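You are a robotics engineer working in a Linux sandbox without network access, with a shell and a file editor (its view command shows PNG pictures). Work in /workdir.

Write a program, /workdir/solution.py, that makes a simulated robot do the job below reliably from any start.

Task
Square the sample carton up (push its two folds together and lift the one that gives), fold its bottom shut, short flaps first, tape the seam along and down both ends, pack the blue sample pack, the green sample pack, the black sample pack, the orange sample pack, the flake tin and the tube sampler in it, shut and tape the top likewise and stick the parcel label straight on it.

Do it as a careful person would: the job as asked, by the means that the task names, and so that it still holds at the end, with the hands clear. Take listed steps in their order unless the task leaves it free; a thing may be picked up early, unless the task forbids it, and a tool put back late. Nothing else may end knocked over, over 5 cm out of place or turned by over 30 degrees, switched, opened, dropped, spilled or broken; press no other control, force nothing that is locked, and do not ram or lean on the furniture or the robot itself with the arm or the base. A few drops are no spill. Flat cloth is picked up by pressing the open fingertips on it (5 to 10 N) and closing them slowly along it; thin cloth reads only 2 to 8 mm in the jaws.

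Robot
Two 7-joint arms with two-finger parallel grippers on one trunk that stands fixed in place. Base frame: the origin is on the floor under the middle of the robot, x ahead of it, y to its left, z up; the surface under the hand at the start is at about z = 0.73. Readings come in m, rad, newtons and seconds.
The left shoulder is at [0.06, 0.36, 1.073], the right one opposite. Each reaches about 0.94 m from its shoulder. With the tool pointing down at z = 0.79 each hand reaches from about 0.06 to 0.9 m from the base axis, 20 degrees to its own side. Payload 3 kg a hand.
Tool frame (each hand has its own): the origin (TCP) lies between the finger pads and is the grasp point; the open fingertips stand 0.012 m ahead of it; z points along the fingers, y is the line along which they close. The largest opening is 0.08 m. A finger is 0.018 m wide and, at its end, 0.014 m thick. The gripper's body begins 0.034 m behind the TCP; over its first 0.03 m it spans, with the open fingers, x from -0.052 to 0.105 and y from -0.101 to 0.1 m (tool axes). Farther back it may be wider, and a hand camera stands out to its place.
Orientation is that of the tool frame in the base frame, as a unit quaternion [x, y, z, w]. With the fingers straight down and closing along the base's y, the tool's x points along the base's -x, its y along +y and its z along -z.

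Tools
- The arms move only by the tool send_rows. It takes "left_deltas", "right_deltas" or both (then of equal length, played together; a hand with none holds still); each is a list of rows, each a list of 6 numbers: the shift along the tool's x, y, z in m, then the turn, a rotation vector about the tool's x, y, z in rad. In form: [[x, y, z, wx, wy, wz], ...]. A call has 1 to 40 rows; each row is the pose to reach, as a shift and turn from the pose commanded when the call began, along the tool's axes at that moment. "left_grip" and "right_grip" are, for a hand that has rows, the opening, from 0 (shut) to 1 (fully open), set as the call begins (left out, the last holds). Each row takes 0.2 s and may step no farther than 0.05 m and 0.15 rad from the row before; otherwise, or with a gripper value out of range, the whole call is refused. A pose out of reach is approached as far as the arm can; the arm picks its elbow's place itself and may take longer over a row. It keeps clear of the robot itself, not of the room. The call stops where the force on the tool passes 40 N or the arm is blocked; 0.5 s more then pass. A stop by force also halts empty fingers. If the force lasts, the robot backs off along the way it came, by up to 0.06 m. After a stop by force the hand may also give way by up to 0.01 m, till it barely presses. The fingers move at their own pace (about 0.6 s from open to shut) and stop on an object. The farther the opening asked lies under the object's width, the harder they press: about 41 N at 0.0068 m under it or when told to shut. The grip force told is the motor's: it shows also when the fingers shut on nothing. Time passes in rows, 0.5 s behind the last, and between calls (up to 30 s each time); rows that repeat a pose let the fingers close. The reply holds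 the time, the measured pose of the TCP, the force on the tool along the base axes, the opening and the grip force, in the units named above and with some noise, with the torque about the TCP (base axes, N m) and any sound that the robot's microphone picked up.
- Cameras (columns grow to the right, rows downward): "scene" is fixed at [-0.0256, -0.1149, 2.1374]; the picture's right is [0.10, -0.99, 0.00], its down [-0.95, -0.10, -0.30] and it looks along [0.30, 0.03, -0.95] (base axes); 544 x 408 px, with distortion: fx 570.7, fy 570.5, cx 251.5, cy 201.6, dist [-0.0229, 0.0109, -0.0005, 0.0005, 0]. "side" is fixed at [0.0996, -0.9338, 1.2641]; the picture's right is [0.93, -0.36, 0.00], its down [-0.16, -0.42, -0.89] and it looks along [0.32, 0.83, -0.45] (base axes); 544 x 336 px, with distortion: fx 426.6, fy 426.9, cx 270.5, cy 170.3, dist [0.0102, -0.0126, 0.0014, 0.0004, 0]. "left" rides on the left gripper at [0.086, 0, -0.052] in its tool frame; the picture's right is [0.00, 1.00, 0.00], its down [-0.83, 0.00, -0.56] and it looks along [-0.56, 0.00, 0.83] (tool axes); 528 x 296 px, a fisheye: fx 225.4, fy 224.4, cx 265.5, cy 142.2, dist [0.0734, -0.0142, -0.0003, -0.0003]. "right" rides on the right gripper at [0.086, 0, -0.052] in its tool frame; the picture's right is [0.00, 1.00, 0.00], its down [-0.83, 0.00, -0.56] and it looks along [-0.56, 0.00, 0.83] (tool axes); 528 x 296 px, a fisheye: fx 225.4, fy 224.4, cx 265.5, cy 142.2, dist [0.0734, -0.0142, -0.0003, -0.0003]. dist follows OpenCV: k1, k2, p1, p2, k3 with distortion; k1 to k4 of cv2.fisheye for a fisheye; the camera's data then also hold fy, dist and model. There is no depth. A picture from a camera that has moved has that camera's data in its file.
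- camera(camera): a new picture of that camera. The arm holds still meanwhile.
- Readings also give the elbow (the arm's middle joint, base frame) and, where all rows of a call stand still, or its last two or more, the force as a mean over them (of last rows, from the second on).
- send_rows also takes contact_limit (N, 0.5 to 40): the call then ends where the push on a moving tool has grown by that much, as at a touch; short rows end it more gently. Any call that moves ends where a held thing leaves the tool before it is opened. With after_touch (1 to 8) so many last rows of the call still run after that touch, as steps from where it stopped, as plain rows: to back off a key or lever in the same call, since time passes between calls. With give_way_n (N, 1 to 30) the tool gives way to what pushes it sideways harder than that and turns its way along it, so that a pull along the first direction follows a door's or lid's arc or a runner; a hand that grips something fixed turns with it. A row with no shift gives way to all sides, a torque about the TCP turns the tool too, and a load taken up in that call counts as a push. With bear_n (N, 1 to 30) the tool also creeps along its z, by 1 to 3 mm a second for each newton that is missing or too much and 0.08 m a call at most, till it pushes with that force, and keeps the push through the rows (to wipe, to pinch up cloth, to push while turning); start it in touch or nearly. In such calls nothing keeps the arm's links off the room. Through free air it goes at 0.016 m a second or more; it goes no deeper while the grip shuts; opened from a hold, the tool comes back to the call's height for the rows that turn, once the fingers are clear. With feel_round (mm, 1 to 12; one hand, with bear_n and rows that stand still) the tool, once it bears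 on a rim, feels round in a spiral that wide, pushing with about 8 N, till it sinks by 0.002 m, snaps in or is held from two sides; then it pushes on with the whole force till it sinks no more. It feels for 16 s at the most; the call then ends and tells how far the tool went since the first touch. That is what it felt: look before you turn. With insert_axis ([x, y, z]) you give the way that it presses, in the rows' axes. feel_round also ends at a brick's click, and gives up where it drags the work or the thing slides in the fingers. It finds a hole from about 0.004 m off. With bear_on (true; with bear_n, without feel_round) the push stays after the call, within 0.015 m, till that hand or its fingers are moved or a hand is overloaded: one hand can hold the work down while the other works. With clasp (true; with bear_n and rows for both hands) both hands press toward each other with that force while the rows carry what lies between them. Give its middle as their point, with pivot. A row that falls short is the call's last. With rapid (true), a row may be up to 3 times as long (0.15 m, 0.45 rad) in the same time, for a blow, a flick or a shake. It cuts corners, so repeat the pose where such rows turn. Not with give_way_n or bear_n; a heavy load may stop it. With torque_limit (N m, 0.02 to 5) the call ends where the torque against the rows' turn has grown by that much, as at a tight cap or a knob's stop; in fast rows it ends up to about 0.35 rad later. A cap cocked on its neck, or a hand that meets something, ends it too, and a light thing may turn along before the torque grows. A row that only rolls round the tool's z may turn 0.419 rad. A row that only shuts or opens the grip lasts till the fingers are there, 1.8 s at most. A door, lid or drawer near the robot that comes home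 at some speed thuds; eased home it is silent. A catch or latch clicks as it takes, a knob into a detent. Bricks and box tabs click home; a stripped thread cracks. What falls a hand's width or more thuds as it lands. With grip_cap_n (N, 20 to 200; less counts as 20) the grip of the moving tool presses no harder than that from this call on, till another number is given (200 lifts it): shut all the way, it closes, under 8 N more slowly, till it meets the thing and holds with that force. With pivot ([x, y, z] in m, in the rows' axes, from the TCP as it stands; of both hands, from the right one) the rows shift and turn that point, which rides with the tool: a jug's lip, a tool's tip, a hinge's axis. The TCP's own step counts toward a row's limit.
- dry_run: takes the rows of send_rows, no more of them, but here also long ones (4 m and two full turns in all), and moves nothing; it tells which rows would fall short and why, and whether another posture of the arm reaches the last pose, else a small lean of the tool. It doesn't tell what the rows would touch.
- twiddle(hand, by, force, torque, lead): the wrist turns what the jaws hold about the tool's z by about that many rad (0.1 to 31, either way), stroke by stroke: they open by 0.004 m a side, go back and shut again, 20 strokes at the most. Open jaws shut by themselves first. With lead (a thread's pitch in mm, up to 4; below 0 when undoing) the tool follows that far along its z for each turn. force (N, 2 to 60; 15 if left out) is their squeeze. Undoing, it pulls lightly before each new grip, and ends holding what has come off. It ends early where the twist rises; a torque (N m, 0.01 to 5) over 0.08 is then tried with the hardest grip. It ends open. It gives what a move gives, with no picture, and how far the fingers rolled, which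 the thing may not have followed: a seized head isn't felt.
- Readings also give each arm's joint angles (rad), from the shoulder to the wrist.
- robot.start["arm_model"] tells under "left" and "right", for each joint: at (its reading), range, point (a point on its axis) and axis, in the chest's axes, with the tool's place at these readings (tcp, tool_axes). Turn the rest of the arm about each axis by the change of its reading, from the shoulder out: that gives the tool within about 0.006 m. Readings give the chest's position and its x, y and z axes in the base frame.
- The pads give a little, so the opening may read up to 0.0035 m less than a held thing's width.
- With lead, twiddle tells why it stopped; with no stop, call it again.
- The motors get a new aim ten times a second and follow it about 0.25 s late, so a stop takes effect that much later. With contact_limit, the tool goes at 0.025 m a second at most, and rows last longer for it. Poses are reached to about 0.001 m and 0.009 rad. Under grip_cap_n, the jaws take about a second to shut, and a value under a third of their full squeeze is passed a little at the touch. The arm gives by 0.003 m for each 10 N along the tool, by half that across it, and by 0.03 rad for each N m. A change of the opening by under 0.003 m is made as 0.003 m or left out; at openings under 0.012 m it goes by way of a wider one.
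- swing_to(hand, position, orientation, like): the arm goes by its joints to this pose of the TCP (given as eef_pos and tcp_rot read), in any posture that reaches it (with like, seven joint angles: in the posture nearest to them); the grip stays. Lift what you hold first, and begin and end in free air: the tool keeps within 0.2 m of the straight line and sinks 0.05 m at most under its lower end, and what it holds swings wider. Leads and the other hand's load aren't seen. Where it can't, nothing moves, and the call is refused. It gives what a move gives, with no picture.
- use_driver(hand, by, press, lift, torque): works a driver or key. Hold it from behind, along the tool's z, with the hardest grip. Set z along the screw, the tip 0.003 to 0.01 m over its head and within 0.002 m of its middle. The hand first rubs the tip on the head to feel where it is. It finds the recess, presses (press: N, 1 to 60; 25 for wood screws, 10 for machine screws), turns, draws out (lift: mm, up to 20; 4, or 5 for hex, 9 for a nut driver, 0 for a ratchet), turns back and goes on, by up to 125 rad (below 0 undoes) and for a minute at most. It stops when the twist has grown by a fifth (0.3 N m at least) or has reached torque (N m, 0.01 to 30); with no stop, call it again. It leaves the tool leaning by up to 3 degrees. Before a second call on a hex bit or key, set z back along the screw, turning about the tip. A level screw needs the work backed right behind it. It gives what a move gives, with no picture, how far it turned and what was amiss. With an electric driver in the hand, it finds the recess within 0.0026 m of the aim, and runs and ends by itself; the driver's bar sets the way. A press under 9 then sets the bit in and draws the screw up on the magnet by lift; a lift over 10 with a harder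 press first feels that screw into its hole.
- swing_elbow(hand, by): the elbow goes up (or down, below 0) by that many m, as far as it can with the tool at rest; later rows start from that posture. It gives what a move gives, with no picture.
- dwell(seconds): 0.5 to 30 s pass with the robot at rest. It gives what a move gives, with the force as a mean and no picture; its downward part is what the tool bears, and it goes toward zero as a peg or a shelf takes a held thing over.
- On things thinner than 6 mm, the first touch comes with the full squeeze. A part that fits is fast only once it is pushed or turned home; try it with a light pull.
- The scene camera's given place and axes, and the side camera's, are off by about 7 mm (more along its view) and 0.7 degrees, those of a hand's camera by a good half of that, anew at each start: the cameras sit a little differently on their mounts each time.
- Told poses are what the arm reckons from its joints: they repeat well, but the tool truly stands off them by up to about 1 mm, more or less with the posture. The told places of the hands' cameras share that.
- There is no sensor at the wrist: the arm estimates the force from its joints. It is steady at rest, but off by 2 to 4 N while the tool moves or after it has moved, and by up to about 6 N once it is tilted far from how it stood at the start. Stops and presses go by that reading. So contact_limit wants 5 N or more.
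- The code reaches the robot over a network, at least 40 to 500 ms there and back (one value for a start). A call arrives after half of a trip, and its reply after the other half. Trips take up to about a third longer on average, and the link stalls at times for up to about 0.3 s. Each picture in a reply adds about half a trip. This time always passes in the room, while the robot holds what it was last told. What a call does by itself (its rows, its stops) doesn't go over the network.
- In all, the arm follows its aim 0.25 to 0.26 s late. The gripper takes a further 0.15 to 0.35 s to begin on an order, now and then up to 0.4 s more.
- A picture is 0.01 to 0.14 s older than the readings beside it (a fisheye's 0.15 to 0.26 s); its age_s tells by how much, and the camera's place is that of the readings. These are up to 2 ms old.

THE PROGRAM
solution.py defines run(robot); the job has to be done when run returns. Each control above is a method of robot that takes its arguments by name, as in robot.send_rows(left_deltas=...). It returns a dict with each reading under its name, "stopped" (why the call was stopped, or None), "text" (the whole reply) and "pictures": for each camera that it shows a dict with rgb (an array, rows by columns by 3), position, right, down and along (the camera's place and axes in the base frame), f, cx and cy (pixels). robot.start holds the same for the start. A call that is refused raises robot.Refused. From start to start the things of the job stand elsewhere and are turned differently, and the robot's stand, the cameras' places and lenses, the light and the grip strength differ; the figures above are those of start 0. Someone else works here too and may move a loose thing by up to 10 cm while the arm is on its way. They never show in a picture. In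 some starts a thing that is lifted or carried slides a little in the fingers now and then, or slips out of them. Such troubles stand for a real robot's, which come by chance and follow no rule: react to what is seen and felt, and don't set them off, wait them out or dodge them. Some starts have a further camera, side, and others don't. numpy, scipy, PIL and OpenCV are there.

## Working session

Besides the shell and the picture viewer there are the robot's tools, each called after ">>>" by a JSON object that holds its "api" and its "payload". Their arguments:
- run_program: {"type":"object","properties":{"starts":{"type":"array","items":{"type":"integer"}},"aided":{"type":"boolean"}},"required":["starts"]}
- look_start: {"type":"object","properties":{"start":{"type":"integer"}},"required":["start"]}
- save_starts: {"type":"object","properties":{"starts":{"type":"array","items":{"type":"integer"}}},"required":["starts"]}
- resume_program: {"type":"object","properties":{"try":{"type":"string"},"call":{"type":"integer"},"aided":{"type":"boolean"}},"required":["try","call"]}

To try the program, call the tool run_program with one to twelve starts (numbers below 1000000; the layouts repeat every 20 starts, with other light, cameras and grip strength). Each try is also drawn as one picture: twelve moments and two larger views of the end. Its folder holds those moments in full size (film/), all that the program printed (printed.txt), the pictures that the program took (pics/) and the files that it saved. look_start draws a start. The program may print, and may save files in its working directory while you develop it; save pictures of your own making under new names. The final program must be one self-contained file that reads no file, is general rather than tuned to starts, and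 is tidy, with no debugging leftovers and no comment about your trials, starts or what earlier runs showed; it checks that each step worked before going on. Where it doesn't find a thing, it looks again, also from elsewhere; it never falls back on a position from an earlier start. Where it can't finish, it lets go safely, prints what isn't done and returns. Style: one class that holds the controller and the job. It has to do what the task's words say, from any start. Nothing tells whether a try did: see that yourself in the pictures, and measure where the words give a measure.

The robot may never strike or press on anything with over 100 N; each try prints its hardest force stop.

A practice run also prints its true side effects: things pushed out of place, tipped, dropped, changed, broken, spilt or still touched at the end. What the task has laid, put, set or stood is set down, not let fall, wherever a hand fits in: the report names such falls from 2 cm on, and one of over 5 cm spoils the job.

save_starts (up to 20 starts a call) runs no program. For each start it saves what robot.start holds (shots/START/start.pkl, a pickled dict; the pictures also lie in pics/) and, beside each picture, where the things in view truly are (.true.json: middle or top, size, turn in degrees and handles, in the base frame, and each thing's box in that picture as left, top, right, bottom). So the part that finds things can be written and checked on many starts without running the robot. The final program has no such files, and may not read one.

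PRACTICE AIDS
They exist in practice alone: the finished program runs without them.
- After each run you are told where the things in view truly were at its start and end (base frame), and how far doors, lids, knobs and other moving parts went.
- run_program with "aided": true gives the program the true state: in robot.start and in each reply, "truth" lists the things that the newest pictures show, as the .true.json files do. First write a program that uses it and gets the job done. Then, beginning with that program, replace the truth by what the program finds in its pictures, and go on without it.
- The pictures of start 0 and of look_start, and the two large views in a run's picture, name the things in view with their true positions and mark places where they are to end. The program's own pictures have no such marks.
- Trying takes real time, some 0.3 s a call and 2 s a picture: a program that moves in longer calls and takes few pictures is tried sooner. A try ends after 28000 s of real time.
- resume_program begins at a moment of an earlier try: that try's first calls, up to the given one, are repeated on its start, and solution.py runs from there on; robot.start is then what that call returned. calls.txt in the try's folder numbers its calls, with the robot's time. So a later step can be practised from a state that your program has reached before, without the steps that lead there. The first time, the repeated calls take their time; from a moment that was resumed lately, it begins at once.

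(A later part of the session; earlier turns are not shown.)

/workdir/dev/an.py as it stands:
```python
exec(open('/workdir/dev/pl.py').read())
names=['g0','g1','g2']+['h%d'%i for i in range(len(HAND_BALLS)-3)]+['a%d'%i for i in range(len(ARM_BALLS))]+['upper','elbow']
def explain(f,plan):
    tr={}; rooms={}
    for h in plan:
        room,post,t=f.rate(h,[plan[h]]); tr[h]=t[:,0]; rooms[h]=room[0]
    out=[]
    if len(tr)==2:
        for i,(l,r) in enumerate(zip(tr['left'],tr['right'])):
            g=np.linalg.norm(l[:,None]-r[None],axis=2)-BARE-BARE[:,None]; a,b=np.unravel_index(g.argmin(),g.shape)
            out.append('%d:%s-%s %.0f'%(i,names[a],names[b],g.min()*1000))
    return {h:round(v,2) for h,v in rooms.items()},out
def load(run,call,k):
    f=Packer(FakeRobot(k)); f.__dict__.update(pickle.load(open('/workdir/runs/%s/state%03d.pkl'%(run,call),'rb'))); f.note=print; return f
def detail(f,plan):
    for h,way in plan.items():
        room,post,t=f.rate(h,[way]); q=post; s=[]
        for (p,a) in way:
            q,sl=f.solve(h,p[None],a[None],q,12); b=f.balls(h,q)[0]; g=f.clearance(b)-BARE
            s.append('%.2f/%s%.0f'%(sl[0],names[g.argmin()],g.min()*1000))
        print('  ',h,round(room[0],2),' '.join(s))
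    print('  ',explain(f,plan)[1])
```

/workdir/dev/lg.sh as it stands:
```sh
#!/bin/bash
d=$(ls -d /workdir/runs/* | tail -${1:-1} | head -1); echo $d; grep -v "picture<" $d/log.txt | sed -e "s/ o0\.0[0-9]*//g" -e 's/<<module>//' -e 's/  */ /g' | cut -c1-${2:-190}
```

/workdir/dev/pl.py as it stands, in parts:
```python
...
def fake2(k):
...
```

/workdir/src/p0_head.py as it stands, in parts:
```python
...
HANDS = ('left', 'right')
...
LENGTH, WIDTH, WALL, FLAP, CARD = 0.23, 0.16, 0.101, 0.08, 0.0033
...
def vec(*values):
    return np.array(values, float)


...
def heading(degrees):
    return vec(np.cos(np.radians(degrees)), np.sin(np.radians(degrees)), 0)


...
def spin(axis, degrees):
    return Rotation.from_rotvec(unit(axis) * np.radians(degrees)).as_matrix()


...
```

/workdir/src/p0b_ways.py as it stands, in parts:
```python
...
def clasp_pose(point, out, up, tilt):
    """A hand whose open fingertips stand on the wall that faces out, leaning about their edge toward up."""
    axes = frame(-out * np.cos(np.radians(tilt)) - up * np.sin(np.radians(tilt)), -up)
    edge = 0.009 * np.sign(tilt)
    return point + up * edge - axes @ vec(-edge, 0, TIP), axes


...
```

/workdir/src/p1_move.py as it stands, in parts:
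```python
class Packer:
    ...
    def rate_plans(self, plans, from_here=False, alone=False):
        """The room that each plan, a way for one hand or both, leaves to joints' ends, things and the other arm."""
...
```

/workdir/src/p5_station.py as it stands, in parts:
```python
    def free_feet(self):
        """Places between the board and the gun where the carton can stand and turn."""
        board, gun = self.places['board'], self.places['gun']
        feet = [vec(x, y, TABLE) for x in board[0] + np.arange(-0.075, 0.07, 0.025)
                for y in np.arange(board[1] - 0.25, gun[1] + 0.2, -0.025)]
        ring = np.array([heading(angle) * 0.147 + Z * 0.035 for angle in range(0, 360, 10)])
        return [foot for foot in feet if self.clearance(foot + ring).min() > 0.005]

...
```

>>> {"api": "resume_program", "payload": {"try": "056_start6", "call": 60, "aided": true}}

```text
start 6: the program ran to its end; ended at 349 s after 76 calls; force stops 0; side effects: none; picture: runs/058_start6/film.png
truly, at the start (base frame, m): sample carton middle [0.462, -0.043, 0.732], turned -86.0 degrees; sample pack middle [0.351, 0.16, 0.752], turned 0.0 degrees; sample carton inside top [0.417, -0.046, 0.813], turned -86.0 degrees; sample pack middle [0.439, 0.16, 0.752], turned 0.0 degrees; sample pack middle [0.527, 0.16, 0.752], turned 0.0 degrees; sample pack middle [0.615, 0.16, 0.752], turned 0.0 degrees; flake tin middle [0.402, 0.282, 0.753], turned -90.0 degrees; tube sampler middle [0.552, 0.282, 0.757], turned -90.0 degrees; parcel label middle [0.527, -0.57, 0.805], turned -89.0 degrees; sample board middle [0.482, 0.212, 0.735], turned -90.0 degrees; sample carton back top flap middle [0.564, -0.196, 0.741], turned to 0.1 degrees (shut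 90.0, open 0.0); sample carton back wall middle [0.473, -0.202, 0.741], turned to 178.0 degrees (shut 90.0, open 0.0); red tape gun middle [0.509, -0.404, 0.759], turned -8.0 degrees; sample carton right wall middle [0.475, -0.237, 0.735], turned to 2.0 degrees (shut 90.0, open 0.0); muslin middle [0.663, 0.44, 0.752], its own corners [[0.67, 0.476, 0.731], [0.763, 0.472, 0.75], [0.599, 0.44, 0.772], [0.529, 0.456, 0.735]], 20% lying open; sample carton back bottom flap middle [0.382, -0.209, 0.741], turned to 0.1 degrees (shut 90.0, open 0.0)
truly, at the end (base frame, m): sample carton middle [0.462, -0.066, 0.895], turned -88.0 degrees; sample pack middle [0.349, 0.167, 0.752], turned 0.0 degrees; sample pack middle [0.437, 0.167, 0.752], turned 0.0 degrees; sample pack middle [0.525, 0.167, 0.752], turned 0.0 degrees; sample pack middle [0.613, 0.166, 0.752], turned 0.0 degrees; flake tin middle [0.402, 0.288, 0.753], turned -90.0 degrees; tube sampler middle [0.552, 0.287, 0.757], turned -90.0 degrees; parcel label middle [0.527, -0.57, 0.805], turned -89.0 degrees; sample carton front top flap middle [0.371, -0.069, 0.896], turned to -0.3 degrees (shut 90.0, open 0.0); sample carton front bottom flap middle [0.512, -0.064, 0.855], turned to 90.2 degrees (shut 90.0, open 0.0); sample carton left wall middle [0.458, 0.051, 0.813], turned to 89.6 degrees (shut 90.0, open 0.0); sample carton right wall middle [0.466, -0.183, 0.813], turned to 89.6 degrees (shut 90.0, open 0.0); sample carton right top flap middle [0.378, -0.186, 0.814], turned to -0.0 degrees (shut 90.0, open 0.0); sample carton left top flap middle [0.371, 0.048, 0.813], turned to 0.1 degrees (shut 90.0, open 0.0); sample carton left bottom flap middle [0.506, 0.011, 0.814], turned to 89.9 degrees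 (shut 90.0, open 0.0); sample carton right bottom flap middle [0.511, -0.141, 0.813], turned to 89.9 degrees (shut 90.0, open 0.0)
truly, parts that move: sample carton back top flap turns from 90 (shut) to 0 (open) degrees: 0.1 at the start, 0.1 to 1.8 on the way, 1.4 at the end; sample carton back wall turns from 90 (shut) to 0 (open) degrees: 178 at the start, 90.4 to 178 on the way, 90.5 at the end; sample carton right wall turns from 90 (shut) to 0 (open) degrees: 2 at the start, 2 to 89.6 on the way, 89.6 at the end; sample carton back bottom flap turns from 90 (shut) to 0 (open) degrees: 0.1 at the start, 0.1 to 90.3 on the way, 90.1 at the end; sample carton front bottom flap turns from 90 (shut) to 0 (open) degrees: 43.8 at the start, 43.8 to 90.3 on the way, 90.2 at the end; sample carton right bottom flap turns from 90 (shut) to 0 (open) degrees: 86.8 at the start, 86.8 to 90 on the way, 89.9 at the end; sample carton left bottom flap turns from 90 (shut) to 0 (open) degrees: 87 at the start, 87 to 90 on the way, 89.9 at the end; sample carton left wall turns from 90 (shut) to 0 (open) degrees: 89.5 at the start, 89.5 to 89.6 on the way, 89.6 at the end
tape_seam() done: call 115 t=298 cpu 1.9
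turn_over() done: call 136 t=348 cpu 3.0
```

```bash
cd /workdir; dev/lg.sh 1 200 | tail -n +2
```

```text
==== tape_seam()
#61 181s glide<park<tape_seam l p[0.4189 0.4995 1.099 ] F[-1.2 -0.8 -0.4] 
 T c=[0.432,0.006,0.861],-141.0,90 in=[0.483,-0.058,0.906]
elbow [[-0.48 -0.717 0.799 2.4 0.515 1.321 -1.004]] [[ 0.1225 -0.5001 0.3199 2.4262 0.1696 1.1956 -0.7014]]
#62 183s lift_elbows<glide<approach r p[ 0.4173 -0.1698 1.1177] F[-0.9 -1.7 1.9] 
elbow [ 0.082 -0.508 0.354 2.426 0.188 1.201 -0.719]
#63 186s glide<approach<take_gun r p[ 0.4524 -0.4159 0.8865] F[-0.7 -0.9 2.9] 
gun [ 0.5449 -0.3991 -7.7304] 0.713 0.957
#65 189s take_gun<tape_seam r p[ 0.4561 -0.4142 0.7566] F[-0.4 -1.6 1.9] 
 T bT=2
#66 191s squeeze<take_gun<tape_seam r p[ 0.456 -0.4142 0.7566] F[-0.9 -2.1 3.1] 
#68 193s take_gun<tape_seam r p[ 0.4553 -0.4139 0.8064] F[ 0.6 -1.1 -3. ] 
#69 196s take_gun<tape_seam r p[ 0.456 -0.4116 1.1064] F[-0.7 -0.9 -1.8] 
 T gun=[0.509,-0.402,1.109],-8.0,0,inhand[0.0424-0.0001-0.0036]
rank (120, 240) [1. 1. 1. 1.]
#71 199s glide<begin<look l p[0.4154 0.0506 1.1158] F[-1.6 0.5 -0.2] 
 T gun=[0.509,-0.402,1.109],-8.0,0,inhand[0.04230.0002-0.0032]
refit [ 0.4825 -0.0581 38.2911 90.9374 43.6534 74.7801 47.1699 88.6284] 0.883
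#73 203s glide<park<tape_seam l p[0.4209 0.5009 1.0995] F[-0.9 0.7 -1.2] 
#74 206s glide<approach<tape_seam r p[0.6117 0.0499 1.1995] F[-1.6 -1.3 -3.6] 
elbow [[-0.052 0.705 0.564 1.267 1.138 1.719 1.18 ]] [[0.1481 0.6561 0.248 1.2533 1.3102 1.8274 1.1506]]
#75 207s lift_elbows<glide<approach r p[0.6117 0.0499 1.1997] F[-2.2 -1.7 -4.3] 
elbow [0.091 0.667 0.337 1.258 1.271 1.801 1.164]
rank (180, 12, 1) [1. 1. 0.5764 0.5764]
rank (180, 12, 1) [0.9466 1. 1. 1. ]
#76 212s glide<begin<lean_on l p[ 0.4215 -0.1079 1.0327] F[-1. 0. -1.2] 
elbow [[ 0.147 0.265 0.881 1.936 -0.456 1.105 1.901]] [[ 0.6339 0.185 0.3502 1.9458 -0.3044 1.06 1.8018]]
#77 213s lift_elbows<glide<begin l p[ 0.4216 -0.1072 1.0341] F[ 0. 0.7 -1.3] 
elbow [ 0.426 0.202 0.571 1.944 -0.351 1.072 1.833]
#78 215s lean_on<tape_seam l p[ 0.422 -0.1062 0.9349] F[-0.4 -0.4 7.8] 
 T bB=84 fB=78 lB=89 rB=89 c=[0.436,-0.01,0.861],-138.0,90 in=[0.491,-0.071,0.906]
#79 218s bear<lean_on<tape_seam l p[ 0.4233 -0.1077 0.9269] F[ 0.7 1.3 22.6] 
 T bB=90 fB=90 lB=90 rB=90 c=[0.436,-0.011,0.861],-138.0,90
 T fT=1 gun=[0.63,0.061,1.15],41.0,90,inhand[0.0425-0.0001-0.0038]
(array([ 0.4886, -0.0704, 40.2454, 90.9255, 90.0002, 90. , 90.0002, 90. ]), np.float64(0.4819277108433735))
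#82 221s feel_roller<tape_seam r p[ 0.5836 -0.0334 1.1316] F[-0.8 -2.6 -3.8] 
#83 224s feel_roller<tape_seam r p[ 0.5832 -0.0332 1.1205] F[-1.3 -1.8 -0.6] stopped in row 9 (right hand): the force on the tool changed by as much as was asked; the commanded pose now lies on the ro
roller 0.001
#84 226s roll<feel_roller<tape_seam r p[0.6188 0.0529 1.1336] F[-1.8 -1.7 -3. ] 
#85 227s roll<tape_seam r p[0.6214 0.0533 1.0448] F[-2.3 -3.1 -3.4] 
#86 229s roll<tape_seam r p[0.6032 0.0397 1.0466] F[ 1.7 1.8 -1.9] 
 T c=[0.436,-0.011,0.862],-138.0,90 in=[0.491,-0.072,0.906]
#87 231s roll<tape_seam r p[0.6005 0.0377 1.1003] F[-0.4 2.6 -4. ] heard: rip, rip
 T in=[0.49,-0.072,0.907]
#88 235s roll<tape_seam r p[0.5748 0.018 1.1186] F[-0.6 -0.7 -1.4] heard: rip
 T c=[0.436,-0.011,0.861],-138.0,90 in=[0.491,-0.071,0.906]
#89 238s roll<tape_seam r p[ 0.5168 -0.0285 1.118 ] F[-1.5 -1.6 3.5] heard: rip
#90 239s stand_back<tape_seam l p[ 0.3726 -0.0434 0.9951] F[-0.2 0.6 -0.5] 
 T fT=2 c=[0.435,-0.01,0.861],-138.0,90 in=[0.49,-0.07,0.906]
#91 241s glide<rise<park l p[ 0.3723 -0.0425 1.0686] F[-1.1 -0.4 -0.5] 
#92 245s glide<park<stand_back l p[0.4188 0.4999 1.1006] F[-0.9 -1.4 -0.1] 
elbow [[ 0.204 -0.602 -0.506 2.501 -0.295 1.201 -0.117]] [[-0.1533 -0.5346 -0.1967 2.5103 -0.1031 1.1632 -0.2834]]
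#93 246s lift_elbows<glide<park l p[0.4192 0.4996 1.1007] F[-1.2 0. -0.7] 
elbow [-0.079 -0.543 -0.258 2.51 -0.145 1.164 -0.243]
#94 254s roll<tape_seam r p[ 0.337 -0.1717 1.0792] F[-0.4 -1.9 3.6] heard: rip, rip, rip, rip
#95 256s roll<tape_seam r p[ 0.3131 -0.1901 1.0738] F[-1.7 -2.9 4.4] 
rank (90, 25, 1) [1. 1. 1. 1.]
rank (90, 25, 1) [1. 1. 1. 0.0726]
#96 259s glide<begin<lean_on l p[0.5118 0.0163 1.0297] F[-1.6 -0.1 -0.8] 
#97 262s lean_on<tape_seam l p[0.5127 0.0167 0.9303] F[ 0.8 -0.5 0.4] 
#98 265s bear<lean_on<tape_seam l p[0.514 0.0154 0.9282] F[-2.8 -2.1 20.7] 
 T fT=1 c=[0.436,-0.011,0.861],-138.0,90 in=[0.491,-0.071,0.906]
#99 269s roll<tape_seam r p[ 0.2813 -0.2152 1.0564] F[-2.8 -2.5 9.3] 
#100 272s roll<tape_seam r p[ 0.2862 -0.2116 1.0063] F[-2.5 -3.7 11.2] 
#101 273s roll<tape_seam r p[ 0.3005 -0.1995 1.0196] F[-1.6 -1.8 12.9] 
#102 274s roll<tape_seam r p[ 0.3074 -0.1946 1.0254] F[-3.8 -3.9 14.8] 
#103 275s roll<tape_seam r p[ 0.3152 -0.1888 1.0301] F[-4.2 -3.3 15.5] 
#104 276s roll<tape_seam r p[ 0.3222 -0.183 1.0348] F[-3.3 -3.3 15.7] 
#105 278s roll<tape_seam r p[ 0.2749 -0.2204 1.0254] F[-1.7 -1.6 1.7] 
#106 280s roll<tape_seam r p[ 0.2909 -0.2075 1.1853] F[-3.1 -2.5 -5.3] heard: snap
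 T fT=0 c=[0.437,-0.011,0.861],-138.0,90
 T gun=[0.324,-0.184,1.157],39.0,90,inhand[0.04680.0005-0.0029]
#108 282s stand_back<tape_seam l p[0.4643 0.0787 0.9982] F[ 0.3 -1. -0.7] 
 T fT=2 c=[0.435,-0.009,0.861],-138.0,90 in=[0.49,-0.07,0.906]
#109 283s glide<rise<park l p[0.4652 0.0783 1.0699] F[ 1.3 -1.5 -0.6] 
#110 286s glide<park<stand_back l p[0.4206 0.4998 1.1013] F[-1.2 -0.9 0.1] 
#111 290s glide<approach<put_gun_back r p[ 0.4548 -0.414 1.1067] F[ 1. -2.4 -2.8] 
#112 293s put_gun_back<tape_seam r p[ 0.4578 -0.4137 0.7814] F[-0.1 -0.7 -2.6] 
 T bT=1
#113 295s put_gun_back<tape_seam r p[ 0.4579 -0.4142 0.7579] F[-1.5 -1.2 0.1] stopped in row 7 (right hand): the force on the tool changed by as much as was asked; the commanded pose now lies on the r
#114 297s squeeze<put_gun_back<tape_seam r p[ 0.4584 -0.4136 0.7578] F[-1.7 -3.1 1. ] 
#115 298s put_gun_back<tape_seam r p[ 0.46 -0.4141 0.8875] F[-1.2 -1. 1.5] 
==== turn_over()
rank (array([ 0.4811, -0.0629, 0.73 ]), 90, 0) [1. 1. 0.9748 1. ]
rank (0,) [ 0.8647 -2. ]
#116 305s glide<approach<work_astride l p[ 0.5521 -0.0032 1.0208] F[-2.2 0.3 0.4] r p[ 0.417 -0.1128 1.0247] F[-1.1 -2.4 1.8] 
#117 307s work_astride<turn_over l p[ 0.5517 -0.0028 0.9387] F[-0.8 -1.3 0.2] r p[ 0.4137 -0.112 0.9383] F[-0.5 -1.3 1.3] 
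#118 308s work_astride<turn_over l p[ 0.5519 -0.0036 0.9273] F[-2.1 -1. 6.9] r p[ 0.4146 -0.1124 0.9275] F[-0.6 -2.1 10.6] 
 T fT=1 c=[0.436,-0.01,0.861],-138.0,90 in=[0.491,-0.07,0.906]
#119 309s work_astride<turn_over 
#120 313s work_astride<turn_over l p[0.4831 0.0255 0.9276] F[ 4.2 -1.9 5.9] r p[ 0.4812 -0.1502 0.9274] F[-6.1 1. 13.1] 
 T fT=-1 c=[0.415,-0.068,0.861],-88.0,90 in=[0.496,-0.065,0.906]
#121 315s work_astride<turn_over l p[0.4811 0.041 1.0232] F[-1.3 -1.9 -0.3] r p[ 0.4816 -0.1669 1.023 ] F[-1.8 -0.8 0.9] 
 T c=[0.414,-0.068,0.861],-88.0,90
rank (120, 240) [ 1. 1. 1. -1.2969]
#122 318s glide<begin<look l p[0.4171 0.047 1.111 ] F[-1.1 -0.1 -0.1] r p[ 0.4179 -0.1727 1.1099] F[ 0.7 -1.7 1.1] 
refit [ 0.493 -0.0649 91.6729 89.0382 90. 90. 88.0826 90. ] 0.843
#125 321s glide<approach<turn_over l p[0.4872 0.1082 1.009 ] F[ 1. -0.9 0.3] r p[ 0.4977 -0.2385 1.0092] F[-1. -1.9 0. ] 
#126 324s turn_over l p[0.4885 0.0766 0.8573] F[ 2. 0. -0.6] r p[ 0.4965 -0.2069 0.8577] F[-0.3 -1.9 0.3] 
#127 326s turn_over l p[0.4891 0.0676 0.8572] F[ 0.7 9.3 -0.2] r p[ 0.4976 -0.199 0.8586] F[ -0.2 -11. 0. ] 
 T c=[0.415,-0.068,0.861],-88.0,90
#128 328s turn_over l p[0.489 0.0688 0.878 ] F[ 2. 6.9 -0.4] r p[ 0.4972 -0.1978 0.8781] F[ -1. -10.9 0.4] 
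 T c=[0.415,-0.067,0.861],-88.0,90 in=[0.496,-0.064,0.906]
#129 333s turn_over l p[0.4905 0.0644 0.9191] F[1.7 9.9 0.1] r p[ 0.4973 -0.1957 0.919 ] F[ -2.1 -12.5 -0.6] 
 T c=[0.41,-0.068,0.947],-88.0,131 in=[0.5,-0.065,0.926]
#130 339s turn_over l p[0.4883 0.0687 0.8206] F[ 1. 8.4 -0.6] r p[ 0.4963 -0.1967 0.821 ] F[ 0.6 -10.9 2.9] 
 T c=[0.462,-0.065,0.895],-88.0,180 in=[0.506,-0.063,0.814]
#131 340s turn_over l p[0.4897 0.0677 0.8028] F[ 0. 9.2 -0.3] r p[ 0.4969 -0.1984 0.8025] F[ 0.9 -10.1 -0.1] 
 T c=[0.462,-0.066,0.895],-88.0,180 in=[0.507,-0.064,0.814]
#132 342s turn_over l p[0.4871 0.1038 0.8031] F[ 1.2 -2.4 -1. ] r p[ 0.4968 -0.2336 0.8021] F[-0.4 -1.5 -0.3] 
#133 343s turn_over l p[0.4867 0.1046 1.0026] F[ 2.1 -0.8 -2.4] r p[ 0.4976 -0.2341 1.002 ] F[-1.4 -2. -0.6] 
rank (120, 240) [ 1. 1. 1. -1.2969]
#134 348s glide<begin<look l p[0.4288 0.0411 1.0599] F[-1.2 -0.7 0.3] r p[ 0.4287 -0.1694 1.0587] F[ 0. -1.8 1.8] 
 T fT=0
refit [ 0.4264 -0.067 90.8559 90.7552 7.2499 -1.8413 -7.0331 -1.4797] 0.684
```

View /workdir/runs/058_start6/film.png

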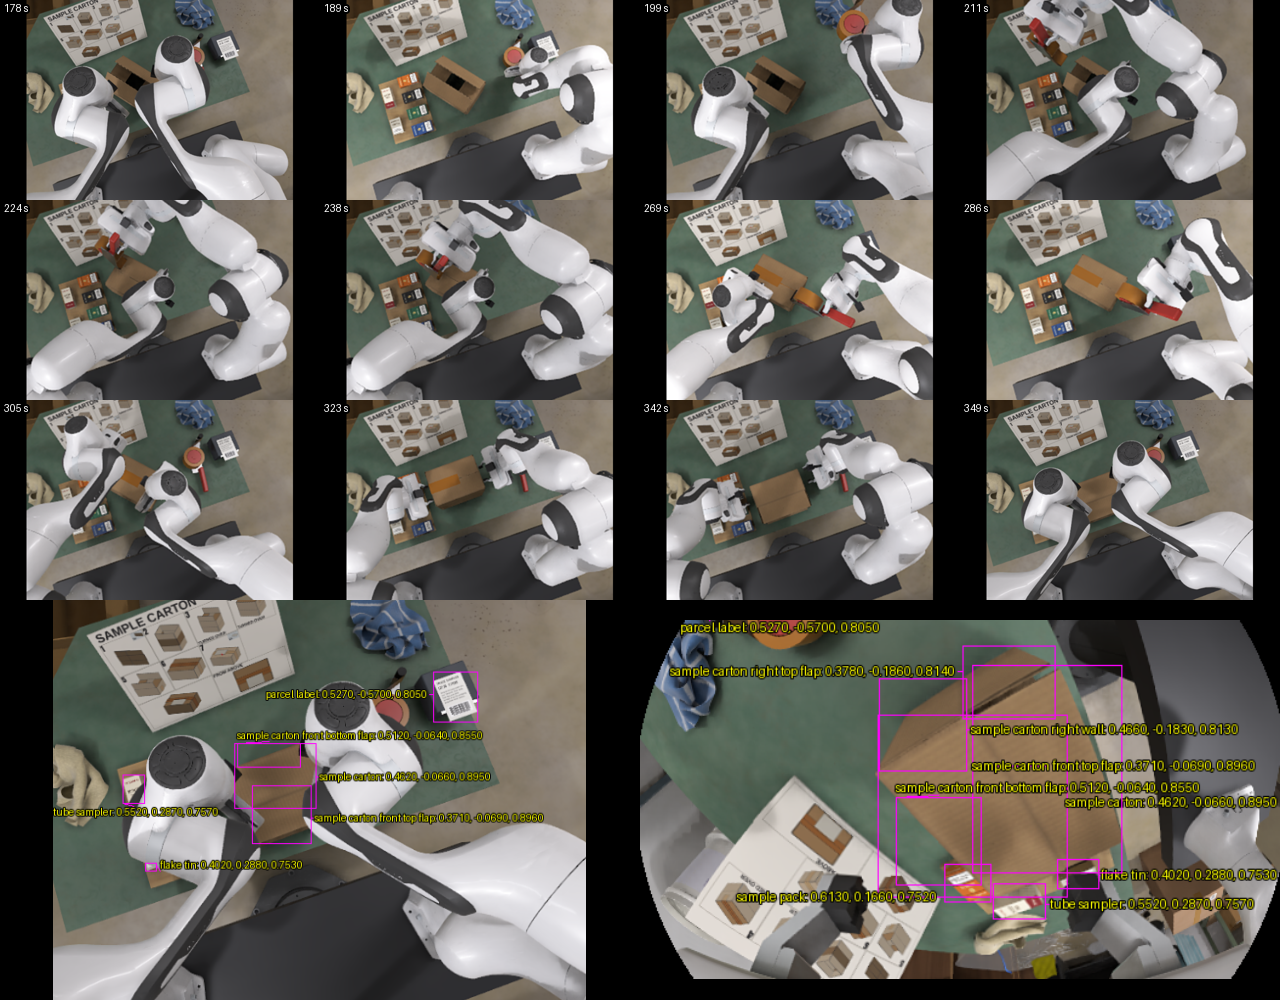

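```bash
cd /workdir && ls runs/058_start6/pics runs/058_start6/film | tr '\n' ' '; cat dev/mont.py dev/shot.py
```

```text
runs/058_start6/film: 00_178s.png 01_189s.png 02_199s.png 03_211s.png 04_224s.png 05_238s.png 06_269s.png 07_286s.png 08_305s.png 09_323s.png 10_342s.png 11_349s.png  runs/058_start6/pics: 086_right.json 086_right.png 090_right.json 090_right.png 094_right.json 094_right.png 097_right.json 097_right.png 100_left.json 100_left.png 109_left.json 109_left.png 110_right.json 110_right.png 140_right.json 140_right.png 158_left.json 158_left.png 159_right.json 159_right.png 172_left.json 172_left.png 173_right.json 173_right.png import sys,cv2,numpy as np
# mont.py out cols scale files...
out,cols,sc=sys.argv[1],int(sys.argv[2]),float(sys.argv[3])
ims=[cv2.imread(f) for f in sys.argv[4:]]
ims=[cv2.resize(i,None,fx=sc,fy=sc,interpolation=cv2.INTER_CUBIC if sc>1 else cv2.INTER_AREA) for i in ims]
h=max(i.shape[0] for i in ims); w=max(i.shape[1] for i in ims)
W=np.zeros((h*((len(ims)+cols-1)//cols),w*cols,3),np.uint8)
for k,i in enumerate(ims):
    cv2.putText(i,sys.argv[4+k].split('/')[-1][:-4],(4,14),0,0.5,(0,255,255),1)
    W[k//cols*h:k//cols*h+i.shape[0],k%cols*w:k%cols*w+i.shape[1]]=i
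cv2.imwrite(out,W)
exec(open('/workdir/dev/an.py').read())
def shot(f,run,n):
    s=pickle.load(open('/workdir/runs/%s/shot%03d.pkl'%(run,n),'rb')); f.mount=s['mount']; f.table_hue=dict(s['hue'])
    for h in HANDS: f.reading[h+'_opening']=s['opening'][h]
    return f.read_picture(s['name'],s['pic']),{t['name']:t for t in s['truth'] or []}
def draw(f,view,blocks=None,sc=2,col=(0,255,255),im=None):
    if im is None: im=cv2.resize(view['rgb'][...,::-1],None,fx=sc,fy=sc,interpolation=cv2.INTER_CUBIC)
    if blocks is not None:
      for u,v in f.outline_points(view,blocks,None,0.003)[2]:
        u,v=int(round((u+.5)*sc-.5)),int(round((v+.5)*sc-.5))
        if 0<=u<im.shape[1] and 0<=v<im.shape[0]: im[v,u]=col
    return im
```

```bash
cd /workdir && grep -l clasp dev/e*.py; for f in $(grep -l clasp dev/e*.py | tail -3); do echo "## $f"; cat $f; done; for r in runs/03[5-9]* runs/040*; do echo "## $r"; head -c 1500 $r/printed.txt; done; python3 dev/mont.py v/m.png 2 1.3 runs/058_start6/pics/{109_left,140_right,158_left,159_right}.png
```

```text
dev/e28.py
dev/e29.py
dev/e30.py
## dev/e28.py
def run(robot):
    b=B(robot)
    b.pic('side'); c=b.T('sample carton'); print(c, b.ang())
    a=np.radians(c['yaw']); u=V(np.cos(a),np.sin(a),0); v=np.cross(Z,u); o=V(*c['centre'][:2],0.73+0.083); E=np.c_[u,v,Z]
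    def st(tag): print(tag,'pL',(b.pose('left')[0]-o)@E,'pR',(b.pose('right')[0]-o)@E,'FL',(b.force('left')@E).round(1),'FR',(b.force('right')@E).round(1),b.last['stopped'] or '')
    def hand(sg,gap,c=o,Q=np.eye(3),th=-30):
        r=rot(u,-th)@Z; R=frame(-(sg*u+r),x=sg*u)
        return c+Q@(sg*u*(0.1183+0.015+gap)+Z*0.02),Q@R
    def two(args,**kw): return b.both([hand(-1,*a) for a in args],[hand(1,*a) for a in args],**kw)
    two([(0.05,o+Z*0.12),(0.012,o)],gl=0.7,gr=0.7,hold=2); st('pre')
    two([(0.002,o)],step=0.004,hold=2); st('near')
    b.both([(None,None)],[(None,None)],hold=8,bear_n=10,clasp=True); st('clasp')
    H={h:b.cmd[h] for h in('left','right')}
    def carry(way,**kw): return b.both(*[[(c+Q@(H[h][0]-o),Q@H[h][1]) for c,Q in way] for h in('left','right')],**kw)
    carry([(o+Z*(0.02+0.06*np.sin(np.radians(min(t,60)*1.5))),rot(u,-t)) for t in range(0,91,6)],hold=1,bear_n=10,clasp=True); st('turned')
    b.pic('side','s0'); print(b.T('sample carton'),b.ang()); print(b.last['text'][-900:])
    carry([(o+Z*0.049,rot(u,-90))],step=0.008,hold=2,bear_n=10,clasp=True); st('down')
    b.both([(b.cmd['left'][0]-u*0.02,None)],[(b.cmd['right'][0]+u*0.02,None)],step=0.005)
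    b.both([(b.cmd['left'][0]-u*0.03+Z*0.1,None)],[(b.cmd['right'][0]+u*0.03+Z*0.1,None)])
    b.pic('side','s1'); print(b.T('sample carton'),b.T('inside'),b.ang())
## dev/e29.py
def run(robot):
    b=B(robot)
    o,e,n=carton(b); print(o,e,b.ang()); E=np.c_[e,n,Z]; W=V(*o[:2],0.73)
    def st(tag): print(tag,'pL',(b.pose('left')[0]-W)@E,'pR',(b.pose('right')[0]-W)@E,'FL',(b.force('left')@E).round(1),'FR',(b.force('right')@E).round(1),b.last['stopped'] or '')
    def hand(sg,gap,c,th=-60):
        r=rot(n,th)@Z; R=frame(-(sg*n+r),x=sg*n)
        return c+sg*n*(0.0833+0.015+gap),R
    def two(args,**kw): return b.both([hand(1,*a) for a in args],[hand(-1,*a) for a in args],**kw)
    for k,(z0,off,zm,z1) in enumerate(((0.131,V(0,0,0),0.185,0.1183),(0.1183,-e*0.015+Z*0.02,0.185,0.0575))):
        c=W+Z*z0
        if k==0:
            b.swing('left',*hand(1,0.05,c+Z*0.15)); b.swing('right',*hand(-1,0.05,c+Z*0.15))
        two([(0.04,c+off+Z*0.03),(0.012,c+off)],gl=0.7,gr=0.7,hold=1)
        two([(0.002,c+off)],step=0.004,hold=1); st('near')
        b.both([(None,None)],[(None,None)],hold=8,bear_n=8,clasp=True); st('clasp')
        H={h:b.cmd[h] for h in('left','right')}
        def carry(way,**kw): return b.both(*[[(p+Q@(H[h][0]-c),Q@H[h][1]) for p,Q in way] for h in('left','right')],**kw)
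        way=[(c+Z*0.01,np.eye(3))]
        for t in range(6,91,6):
            Q=rot(n,t); hz=(0.054,0.131) if k==0 else (0.1183,0.1183); he=(0.1183,0.1183) if k==0 else (0.131,0.0575)
            low=min((Q@(e*a+Z*z))[2] for a in(-he[0],he[1]) for z in(hz[0],-hz[1]))
            way.append((W+Z*(0.012-low),Q))
        carry(way,hold=1,bear_n=8,clasp=True); st('turned')
        b.pic('side',f's{k}'); print(b.T('sample carton'),b.ang())
        carry([(W+Z*z1,rot(n,90))],step=0.005,hold=2,bear_n=8,clasp=True); st('down')
        b.both([(b.cmd['left'][0]+n*0.015,None)],[(b.cmd['right'][0]-n*0.015,None)],step=0.005)
        b.both([(b.cmd['left'][0]+n*0.03+Z*0.04,None)],[(b.cmd['right'][0]-n*0.03+Z*0.04,None)])
        b.pic('side',f't{k}'); print(b.T('sample carton'),b.T('inside'),b.ang()); print(b.last['left_joint angles'],b.last['right_joint angles'])
## dev/e30.py
def run(robot):
    b=B(robot)
    o,e,n=carton(b); print(o,e,b.ang()); E=np.c_[e,n,Z]; W=V(*o[:2],0.73)
    def st(tag): print(tag,'pL',(b.pose('left')[0]-W)@E,'pR',(b.pose('right')[0]-W)@E,'FL',(b.force('left')@E).round(1),'FR',(b.force('right')@E).round(1),b.last['stopped'] or '')
    def hand(sg,gap,c,be,th=0):
        r=rot(n,th)@Z; be=np.radians(be); R=frame(-(sg*n*np.cos(be)+r*np.sin(be)),x=sg*n*np.sin(be)-r*np.cos(be))
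        return c+sg*n*(0.0833+0.012*np.cos(be)+0.009*np.sin(be)+gap),R
    def two(args,**kw): return b.both([hand(1,*a) for a in args],[hand(-1,*a) for a in args],**kw)
    c=W+Z*0.155
    swing(b,'left',*hand(1,0.05,c+Z*0.15,45)); swing(b,'right',*hand(-1,0.05,c+Z*0.15,45))
    for be,g,F in ((45,0.7,18),(45,0.0,8),(25,0.7,8),(10,0.7,8),(0,0.7,8)):
        two([(0.02,c,be)],gl=g,gr=g,hold=1)
        two([(0.002,c,be)],step=0.004,hold=1)
        b.both([(None,None)],[(None,None)],hold=8,bear_n=F,clasp=True)
        p={h:b.cmd[h][0] for h in('left','right')}
        b.both([(p['left']+Z*0.015,None)],[(p['right']+Z*0.015,None)],step=0.004,hold=2,bear_n=F,clasp=True); st((be,g,F))
        b.pic('side'); print(b.T('sample carton')['centre'])
        b.both([(p['left'],None)],[(p['right'],None)],step=0.004,hold=1,bear_n=F,clasp=True)
        two([(0.02,c,be)],step=0.005)
## runs/035_start6
{'name': 'sample carton', 'centre': [0.459, -0.103, 0.732], 'size': [0.23, 0.101, 0.004], 'yaw': -87.0, 'tilt': 0, 'foot_top_z': [0.73, 0.733]} babof=0 batf=0 baw=87 rbof=0 rtf=-0 rw=93
pre pL [-0.145   0.001   0.0201] pR [0.1446 0.0004 0.0193] FL [ 1.1  1.6 -0.6] FR [0.7 1.4 0.3] 
near pL [-0.1356  0.0006  0.0201] pR [0.1351 0.0005 0.0197] FL [ 1.   1.7 -1.8] FR [0.9 0.1 1.1] 
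clasp pL [-0.1339  0.0006  0.0197] pR [0.1325 0.0006 0.0191] FL [-9.4  0.2 -0.5] FR [10.3 -0.8  0.3] 
turned pL [-0.1153  0.0219  0.0806] pR [0.1167 0.0204 0.08  ] FL [-5.2  3.2  2.6] FR [14.6 -2.   2.7] 
{'name': 'sample carton', 'centre': [0.42, 0.011, 0.807], 'size': [0.23, 0.101, 0.004], 'yaw': -85.0, 'tilt': 29, 'foot_top_z': [0.75, 0.864]} batf=4 baw=158 ftf=6 ltf=-4 lw=22 rtf=-2 rw=22
taken
down pL [-0.1175  0.0176  0.0481] pR [0.118  0.0183 0.0484] FL [-3.2  2.2  1.5] FR [12.7 -1.4  3.1] 
{'name': 'sample carton', 'centre': [0.428, -0.003, 0.732], 'size': [0.23, 0.101, 0.004], 'yaw': -83.0, 'tilt': 0, 'foot_top_z': [0.73, 0.733]} {'name': 'sample carton inside', 'top': [0.384, -0.008, 0.813], 'size': [0.218, 0.148], 'yaw': -83.0} batf=1 baw=141 lbof=0 ltf=1 lw=39 rtf=-2 rw=39
## runs/036_start6
[ 0.456  -0.124   0.9115] [ 0.6561  0.7547 -0.    ] fbof=90 lbof=90 lw=90
near pL [-0.0008  0.1006  0.1314] pR [ 0.0003 -0.1002  0.1307] FL [-0.5 -1.5 -0.2] FR [-1.4  0.7  1. ] 
clasp pL [-0.0011  0.0973  0.1303] pR [-0.0011 -0.0992  0.131 ] FL [ 0.   7.7 -1. ] FR [-2.1 -8.4  0.6] 
   ! stopped in row 14 (left hand): the force on the tool passed its limit at 41 N (the readings are from after the stop); the commanded pose is now the measured one
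turned pL [-0.0021  0.0956  0.186 ] pR [ 0.0006 -0.1004  0.1828] FL [ 0.6  1.9 -0.5] FR [-3.  -3.8  5.9] stopped in row 14 (left hand): the force on the tool passed its limit at 41 N (the readings are from after the stop); the commanded pose is now the measured one
{'name': 'sample carton', 'centre': [0.396, -0.072, 0.861], 'size': [0.23, 0.101, 0.004], 'yaw': -131.0, 'tilt': 90, 'foot_top_z': [0.811, 0.912]} babof=90 batf=1 baw=90 fbof=90 ftf=-0 lbof=90 rbof=90
down pL [-0.0015  0.0966  0.1195] pR [-0.0001 -0.0996  0.119 ] FL [-0.6  7.1 -0.3] FR [-3.1 -8.2  0.7] 
{'name': 'sample carton', 'centre': [0.394, -0.072, 0.861], 'size': [0.23, 0.101, 0.004], 'yaw': -131.0, 'tilt': 90, 'foot_top_z': [0.811, 0.912]} {'name': 'sample carton inside', 'top': [0.456, -0.125, 0.906], 'size': [0.218, 0.148], 'yaw': -131.0} babof=89 batf=1 baw=90 fbof=90 ftf=-0 lbof=90 rbof=90
[-0.834, 1.361, 1.29, 2.571, -2.545, 0.565, 1.805] [-0.284, 0.761, 0.539, 1.599, 0.049, 1.688, -1.941]
near pL [-0.0153  0.0993  0.137 ] pR [-0.0159 -0.0971  0.138 ] FL [-0.2  ## runs/037_start6
[ 0.456  -0.124   0.9115] [ 0.6561  0.7547 -0.    ] fbof=90 lbof=90 lw=90
(45, 0.7, 18) pL [-0.0004  0.0961  0.1693] pR [-0.0018 -0.0996  0.1712] FL [-0.4 17.2 -1.6] FR [ -2.1 -20.5   1.5] 
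[0.396, -0.072, 0.861]
(45, 0.0, 8) pL [-0.0003  0.0991  0.1697] pR [ 0.0013 -0.0971  0.1685] FL [-0.5  7.6 -2. ] FR [-2.1 -9.1 -1. ] 
[0.394, -0.07, 0.861]
   ! left hand out of reach, approached as far as the arm can: row 2 (row 2: the arm would meet the robot's body; short by 0.0 m and 0.052 rad)
Traceback (most recent call last):
  File "solution.py", line 177, in run
    two([(0.02,c,be)],gl=g,gr=g,hold=1)
    ~~~^^^^^^^^^^^^^^^^^^^^^^^^^^^^^^^^
  File "solution.py", line 173, in two
    def two(args,**kw): return b.both([hand(1,*a) for a in args],[hand(-1,*a) for a in args],**kw)
                               ~~~~~~^^^^^^^^^^^^^^^^^^^^^^^^^^^^^^^^^^^^^^^^^^^^^^^^^^^^^^^^^^^^^
  File "solution.py", line 68, in both
    return s.play({h:p+[p[-1]]*(n-len(p)) for h,p in P.items()},{'left':gl,'right':gr},**kw)
           ~~~~~~^^^^^^^^^^^^^^^^^^^^^^^^^^^^^^^^^^^^^^^^^^^^^^^^^^^^^^^^^^^^^^^^^^^^^^^^^^^
  File "solution.py", line 53, in play
    raise RuntimeError('short '+o['text'][-300:])
RuntimeError: short ght_elbow: [0.304, -0.3781, 1.2892]
left joints allow a turn about ## runs/038_start6
   ! stopped in row 3 (right hand): the force on the tool changed by as much as was asked; the commanded pose now lies on the row's line, as far along as the tool got
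flat open z 0.0152 [-0.7  0.5  8.2] [-2.4 -0.1  8.3] moved [ 0.0085 -0.0006  0.    ]
   ! stopped in row 3 (right hand): the force on the tool changed by as much as was asked; the commanded pose now lies on the row's line, as far along as the tool got
flat shut z 0.015 [-2.9  0.9  8.2] [-5.2  0.1  8.3] moved [0.0092 0.0001 0.    ]
   ! stopped in row 3 (right hand): the force on the tool changed by as much as was asked; the commanded pose now lies on the row's line, as far along as the tool got
y5 z 0.0154 [-1.7 -1.3  7.2] [-4.1 -1.2 10.1] moved [ 0.0099 -0.0007  0.    ]
   ! stopped in row 3 (right hand): the force on the tool changed by as much as was asked; the commanded pose now lies on the row's line, as far along as the tool got
y20 z 0.0168 [-2.2 -0.7  7.1] [-3.6 -0.2  7.8] moved [0.0092 0.0001 0.    ]
   ! stopped in row 3 (right hand): the force on the tool changed by as much as was asked; the commanded pose now lies on the row's line, as far along as the tool got
x20 shut z 0.0176 [-1.1  0.2  7.6] [-3.3  1.2 11.6] moved [0.0092 0.0001 0.    ]
   ! stopped in row 3 (right hand): the force on the tool changed by as much as was asked; the commanded pose now lies on the row's line, as far along as the tool got
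x50 shut z 0.0193 [-4.2 -0.9  8. ] [-3.8 -0.4  8. ] moved [ 0.0085 -0.0006  0.    ]
## runs/039_start6
sq pL [0.0006 0.0984 0.1487] pR [ 0.0002 -0.098   0.1504] FL [ 0.2  3.1 -1.3] FR [-2.  -5.   0.7] [0.    0.082 0.131] 90
e pL [0.0104 0.0984 0.149 ] pR [ 0.0104 -0.0978  0.1506] FL [-0.3  3.1  0.3] FR [-2.6 -5.1  1. ] [0.    0.082 0.131] 90
z pL [0.0107 0.0982 0.1644] pR [ 0.0101 -0.098   0.1657] FL [-2.   2.6 -0.4] FR [-1.9 -5.5  1.5] [-0.001  0.082  0.131] 90
back pL [0.0011 0.0986 0.1488] pR [ 0.0001 -0.0977  0.1506] FL [ 1.   4.2 -1.6] FR [-3.6 -5.9  2.5] [-0.001  0.082  0.131] 90
   ! left hand out of reach, approached as far as the arm can: row 3 (row 3: joint 5 at its end (1 is at the shoulder); short by 0.0 m and 0.052 rad)
Traceback (most recent call last):
  File "solution.py", line 179, in run
    two([(0.02,c,be)],gl=0.7,gr=0.7,hold=1)
    ~~~^^^^^^^^^^^^^^^^^^^^^^^^^^^^^^^^^^^^
  File "solution.py", line 175, in two
    def two(args,**kw): return b.both([hand(1,*a) for a in args],[hand(-1,*a) for a in args],**kw)
                               ~~~~~~^^^^^^^^^^^^^^^^^^^^^^^^^^^^^^^^^^^^^^^^^^^^^^^^^^^^^^^^^^^^^
  File "solution.py", line 68, in both
    return s.play({h:p+[p[-1]]*(n-len(p)) for h,p in P.items()},{'left':gl,'right':gr},**kw)
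           ~~~~~~^^^^^^^^^^^^^^^^^^^^^^^^^^^^^^^^^^^^^^^^^^^^^^^^^^^^^^^^^^^^^^^^^^^^^^^^^^^
  File "solution.py## runs/040_start6
y25 z 0.0173 [-1.4  0.8  7.3] [-3.9  0.4  8.3] moved [ 0.0091 -0.0013  0.    ]
y32 z 0.0162 [-3.2  0.7  7.8] [ 0.8 -0.1  6.6] moved [-0.005  -0.0004  0.002 ]
y38 z 0.0154 [-1.6  2.2  9.6] [-5.8 -1.2 10.1] moved [ 0.0085 -0.0006  0.    ]
y45 z 0.0143 [-0.9 -2.1  8.3] [ 3.6 -0.8 10.2] moved [-0.0064 -0.0003  0.002 ]
y55 z 0.0128 [-0.9 -1.3  9.7] [-0.2 -0.8 11.8] moved [0. 0. 0.]
x45 z 0.0123 [-0.8  1.   9.2] [ 5.4  1.8 13.7] moved [-0.0056  0.0004  0.005 ]
x60 z 0.0098 [-2.4  0.3 10.1] [-5.8  0.4 12.5] moved [0.0092 0.0001 0.    ]
x70 z 0.0061 [-3.1 -0.3  9.1] [ 3.3 -0.9 14.1] moved [-0.0056  0.0004  0.005 ]
```

View /workdir/v/m.png

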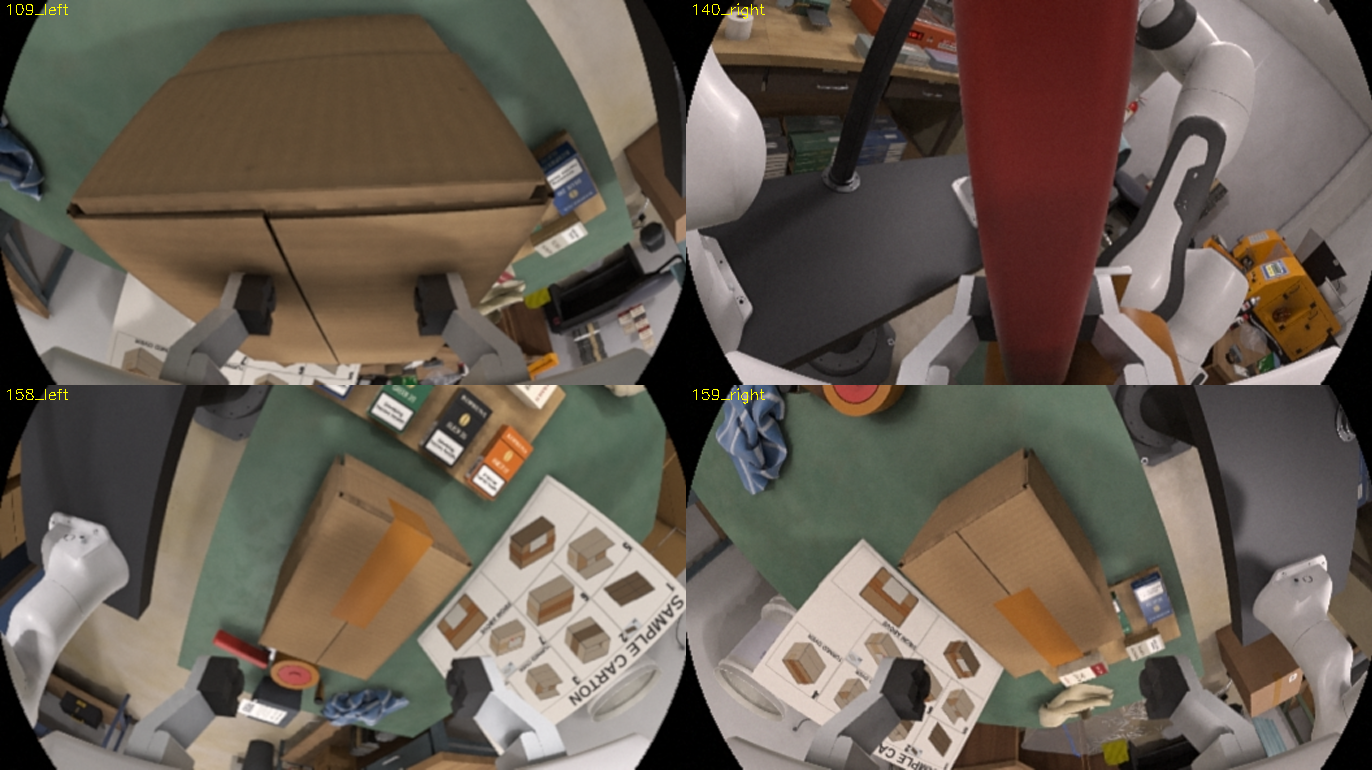

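```bash
cd /workdir; cat > /tmp/a.py <<'E'
exec(open('/workdir/dev/an.py').read())
def planA(foot,out,half,depth,C,T=18):
    steps = [(0, C, 0.03), (0, C, 0)]
    for angle in range(0, 181, 30):
        cosine, sine = np.cos(np.radians(angle)), np.sin(np.radians(angle))
        lowest = max(C * cosine, (C - WALL - FLAP) * cosine) + depth * sine
        steps.append((angle, max(lowest + 0.02, 0.19 * min(angle, 180 - angle, 60) / 60), 0))
    steps += [(180, WALL + FLAP + CARD - C, gap) for gap in (0, 0.03)]
    return {hand: [clasp_pose(foot + Z * height + out * (half + gap) * side, out * side, spin(out, angle) @ Z, T * np.clip((90 - angle) / 60, -1, 1))
                   for angle, height, gap in steps] for hand, side in zip(HANDS, (1, -1))}
def planB(foot,out,C,first,T=18):
    # first: hand angle at start
    half=LENGTH/2+CARD
    steps=[(0,C,0.03),(0,C,0)]+[(a,C*np.cos(np.radians(a))+0.0833*np.sin(np.radians(a))+0.02,0) for a in (0,30,60,90)]+[(90,0.0833,0),(90,0.0833,0.03)]
    return {hand: [clasp_pose(foot + Z * height + out * (half + gap) * side, out * side, spin(out, angle+first) @ Z, T * np.clip((90 - angle-first) / 60, -1, 1))
                   for angle, height, gap in steps] for hand, side in zip(HANDS, (1, -1))}
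for k in (0,2,3,4,5,6,8,9,12,13,15,17,18):
    f=fake2(k); feet=f.free_feet(); res=[]
    for C in (0.125,0.14):
        V=list(product(feet,(90,80,100),(0,90)))
        r=f.rate_plans([planA(ft,heading(az),*(vec(LENGTH,WIDTH)/2+CARD)[::-1 if q else 1],C) for ft,az,q in V])[0]; b=r.argmax()
        res.append('A%.3f %.2f %s %d %d'%(C,r[b],V[b][0][:2],V[b][1],V[b][2]))
    V=list(product(feet,(90,80,100)))
    r=f.rate_plans([planB(ft,heading(az),0.15,90) for ft,az in V])[0]; b=r.argmax()
    res.append('B %.2f %s %d n=%d/%d'%(r[b],V[b][0][:2],V[b][1],(r>0.4).sum(),len(r)))
    print(k,f.lying[:3],' | '.join(res),flush=True)
E
time python3 /tmp/a.py
```

```text
0 [  0.381   0.001 -91.   ] A0.125 0.40 [ 0.434 -0.106] 100 90 | A0.140 0.02 [ 0.434 -0.081] 100 90 | B 0.53 [ 0.434 -0.081] 100 n=7/90
2 [  0.38   0.   -90.  ] A0.125 0.37 [ 0.346 -0.099] 90 90 | A0.140 0.02 [ 0.396 -0.074] 80 90 | B 0.53 [ 0.446 -0.024] 100 n=4/81
3 [  0.492   0.034 -91.   ] A0.125 0.63 [ 0.429 -0.04 ] 80 90 | A0.140 0.30 [ 0.404 -0.04 ] 80 90 | B 0.63 [ 0.404 -0.04 ] 90 n=52/102
4 [  0.516  -0.125 178.   ] A0.125 0.29 [ 0.412 -0.073] 80 90 | A0.140 -0.04 [ 0.387 -0.073] 90 90 | B 0.53 [ 0.487 -0.023] 100 n=11/72
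5 [  0.396  -0.05  -84.   ] A0.125 0.52 [ 0.354 -0.139] 90 90 | A0.140 0.19 [ 0.379 -0.114] 80 90 | B 0.53 [ 0.404 -0.064] 100 n=11/105
6 [  0.462  -0.043 -86.   ] A0.125 0.62 [ 0.432 -0.138] 80 90 | A0.140 0.26 [ 0.407 -0.138] 80 90 | B 0.58 [ 0.507 -0.138] 80 n=58/108
8 [  0.394  -0.003 -78.   ] A0.125 0.43 [ 0.431 -0.078] 100 90 | A0.140 0.12 [ 0.431 -0.053] 100 90 | B 0.53 [ 0.431 -0.053] 100 n=11/108
9 [  0.627   0.044 -91.   ] A0.125 0.44 [ 0.598 -0.046] 100 90 | A0.140 0.26 [ 0.573 -0.046] 80 90 | B 0.54 [ 0.673 -0.021] 80 n=45/90
12 [   0.507    0.053 -103.   ] A0.125 0.52 [ 0.401 -0.037] 90 90 | A0.140 0.18 [ 0.401 -0.012] 80 90 | B 0.53 [ 0.426 -0.012] 80 n=32/90
13 [  0.479   0.118 -85.   ] A0.125 0.65 [0.425 0.022] 80 90 | A0.140 0.42 [0.425 0.022] 80 90 | B 0.64 [ 0.45  -0.003] 80 n=58/117
15 [  0.494   0.11  -89.   ] A0.125 0.47 [0.42  0.006] 100 90 | A0.140 0.26 [0.42  0.006] 80 90 | B 0.54 [0.42  0.031] 80 n=37/90
17 [  0.611   0.047 -71.   ] A0.125 0.63 [ 0.613 -0.038] 80 90 | A0.140 0.42 [ 0.563 -0.038] 80 90 | B 0.63 [ 0.563 -0.038] 80 n=60/90
18 [  0.58   0.1  -90.  ] A0.125 0.54 [0.518 0.005] 80 90 | A0.140 0.26 [0.518 0.005] 80 90 | B 0.63 [0.518 0.005] 80 n=47/90
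real	1m29.124s
user	1m26.908s
sys	0m2.275s
```

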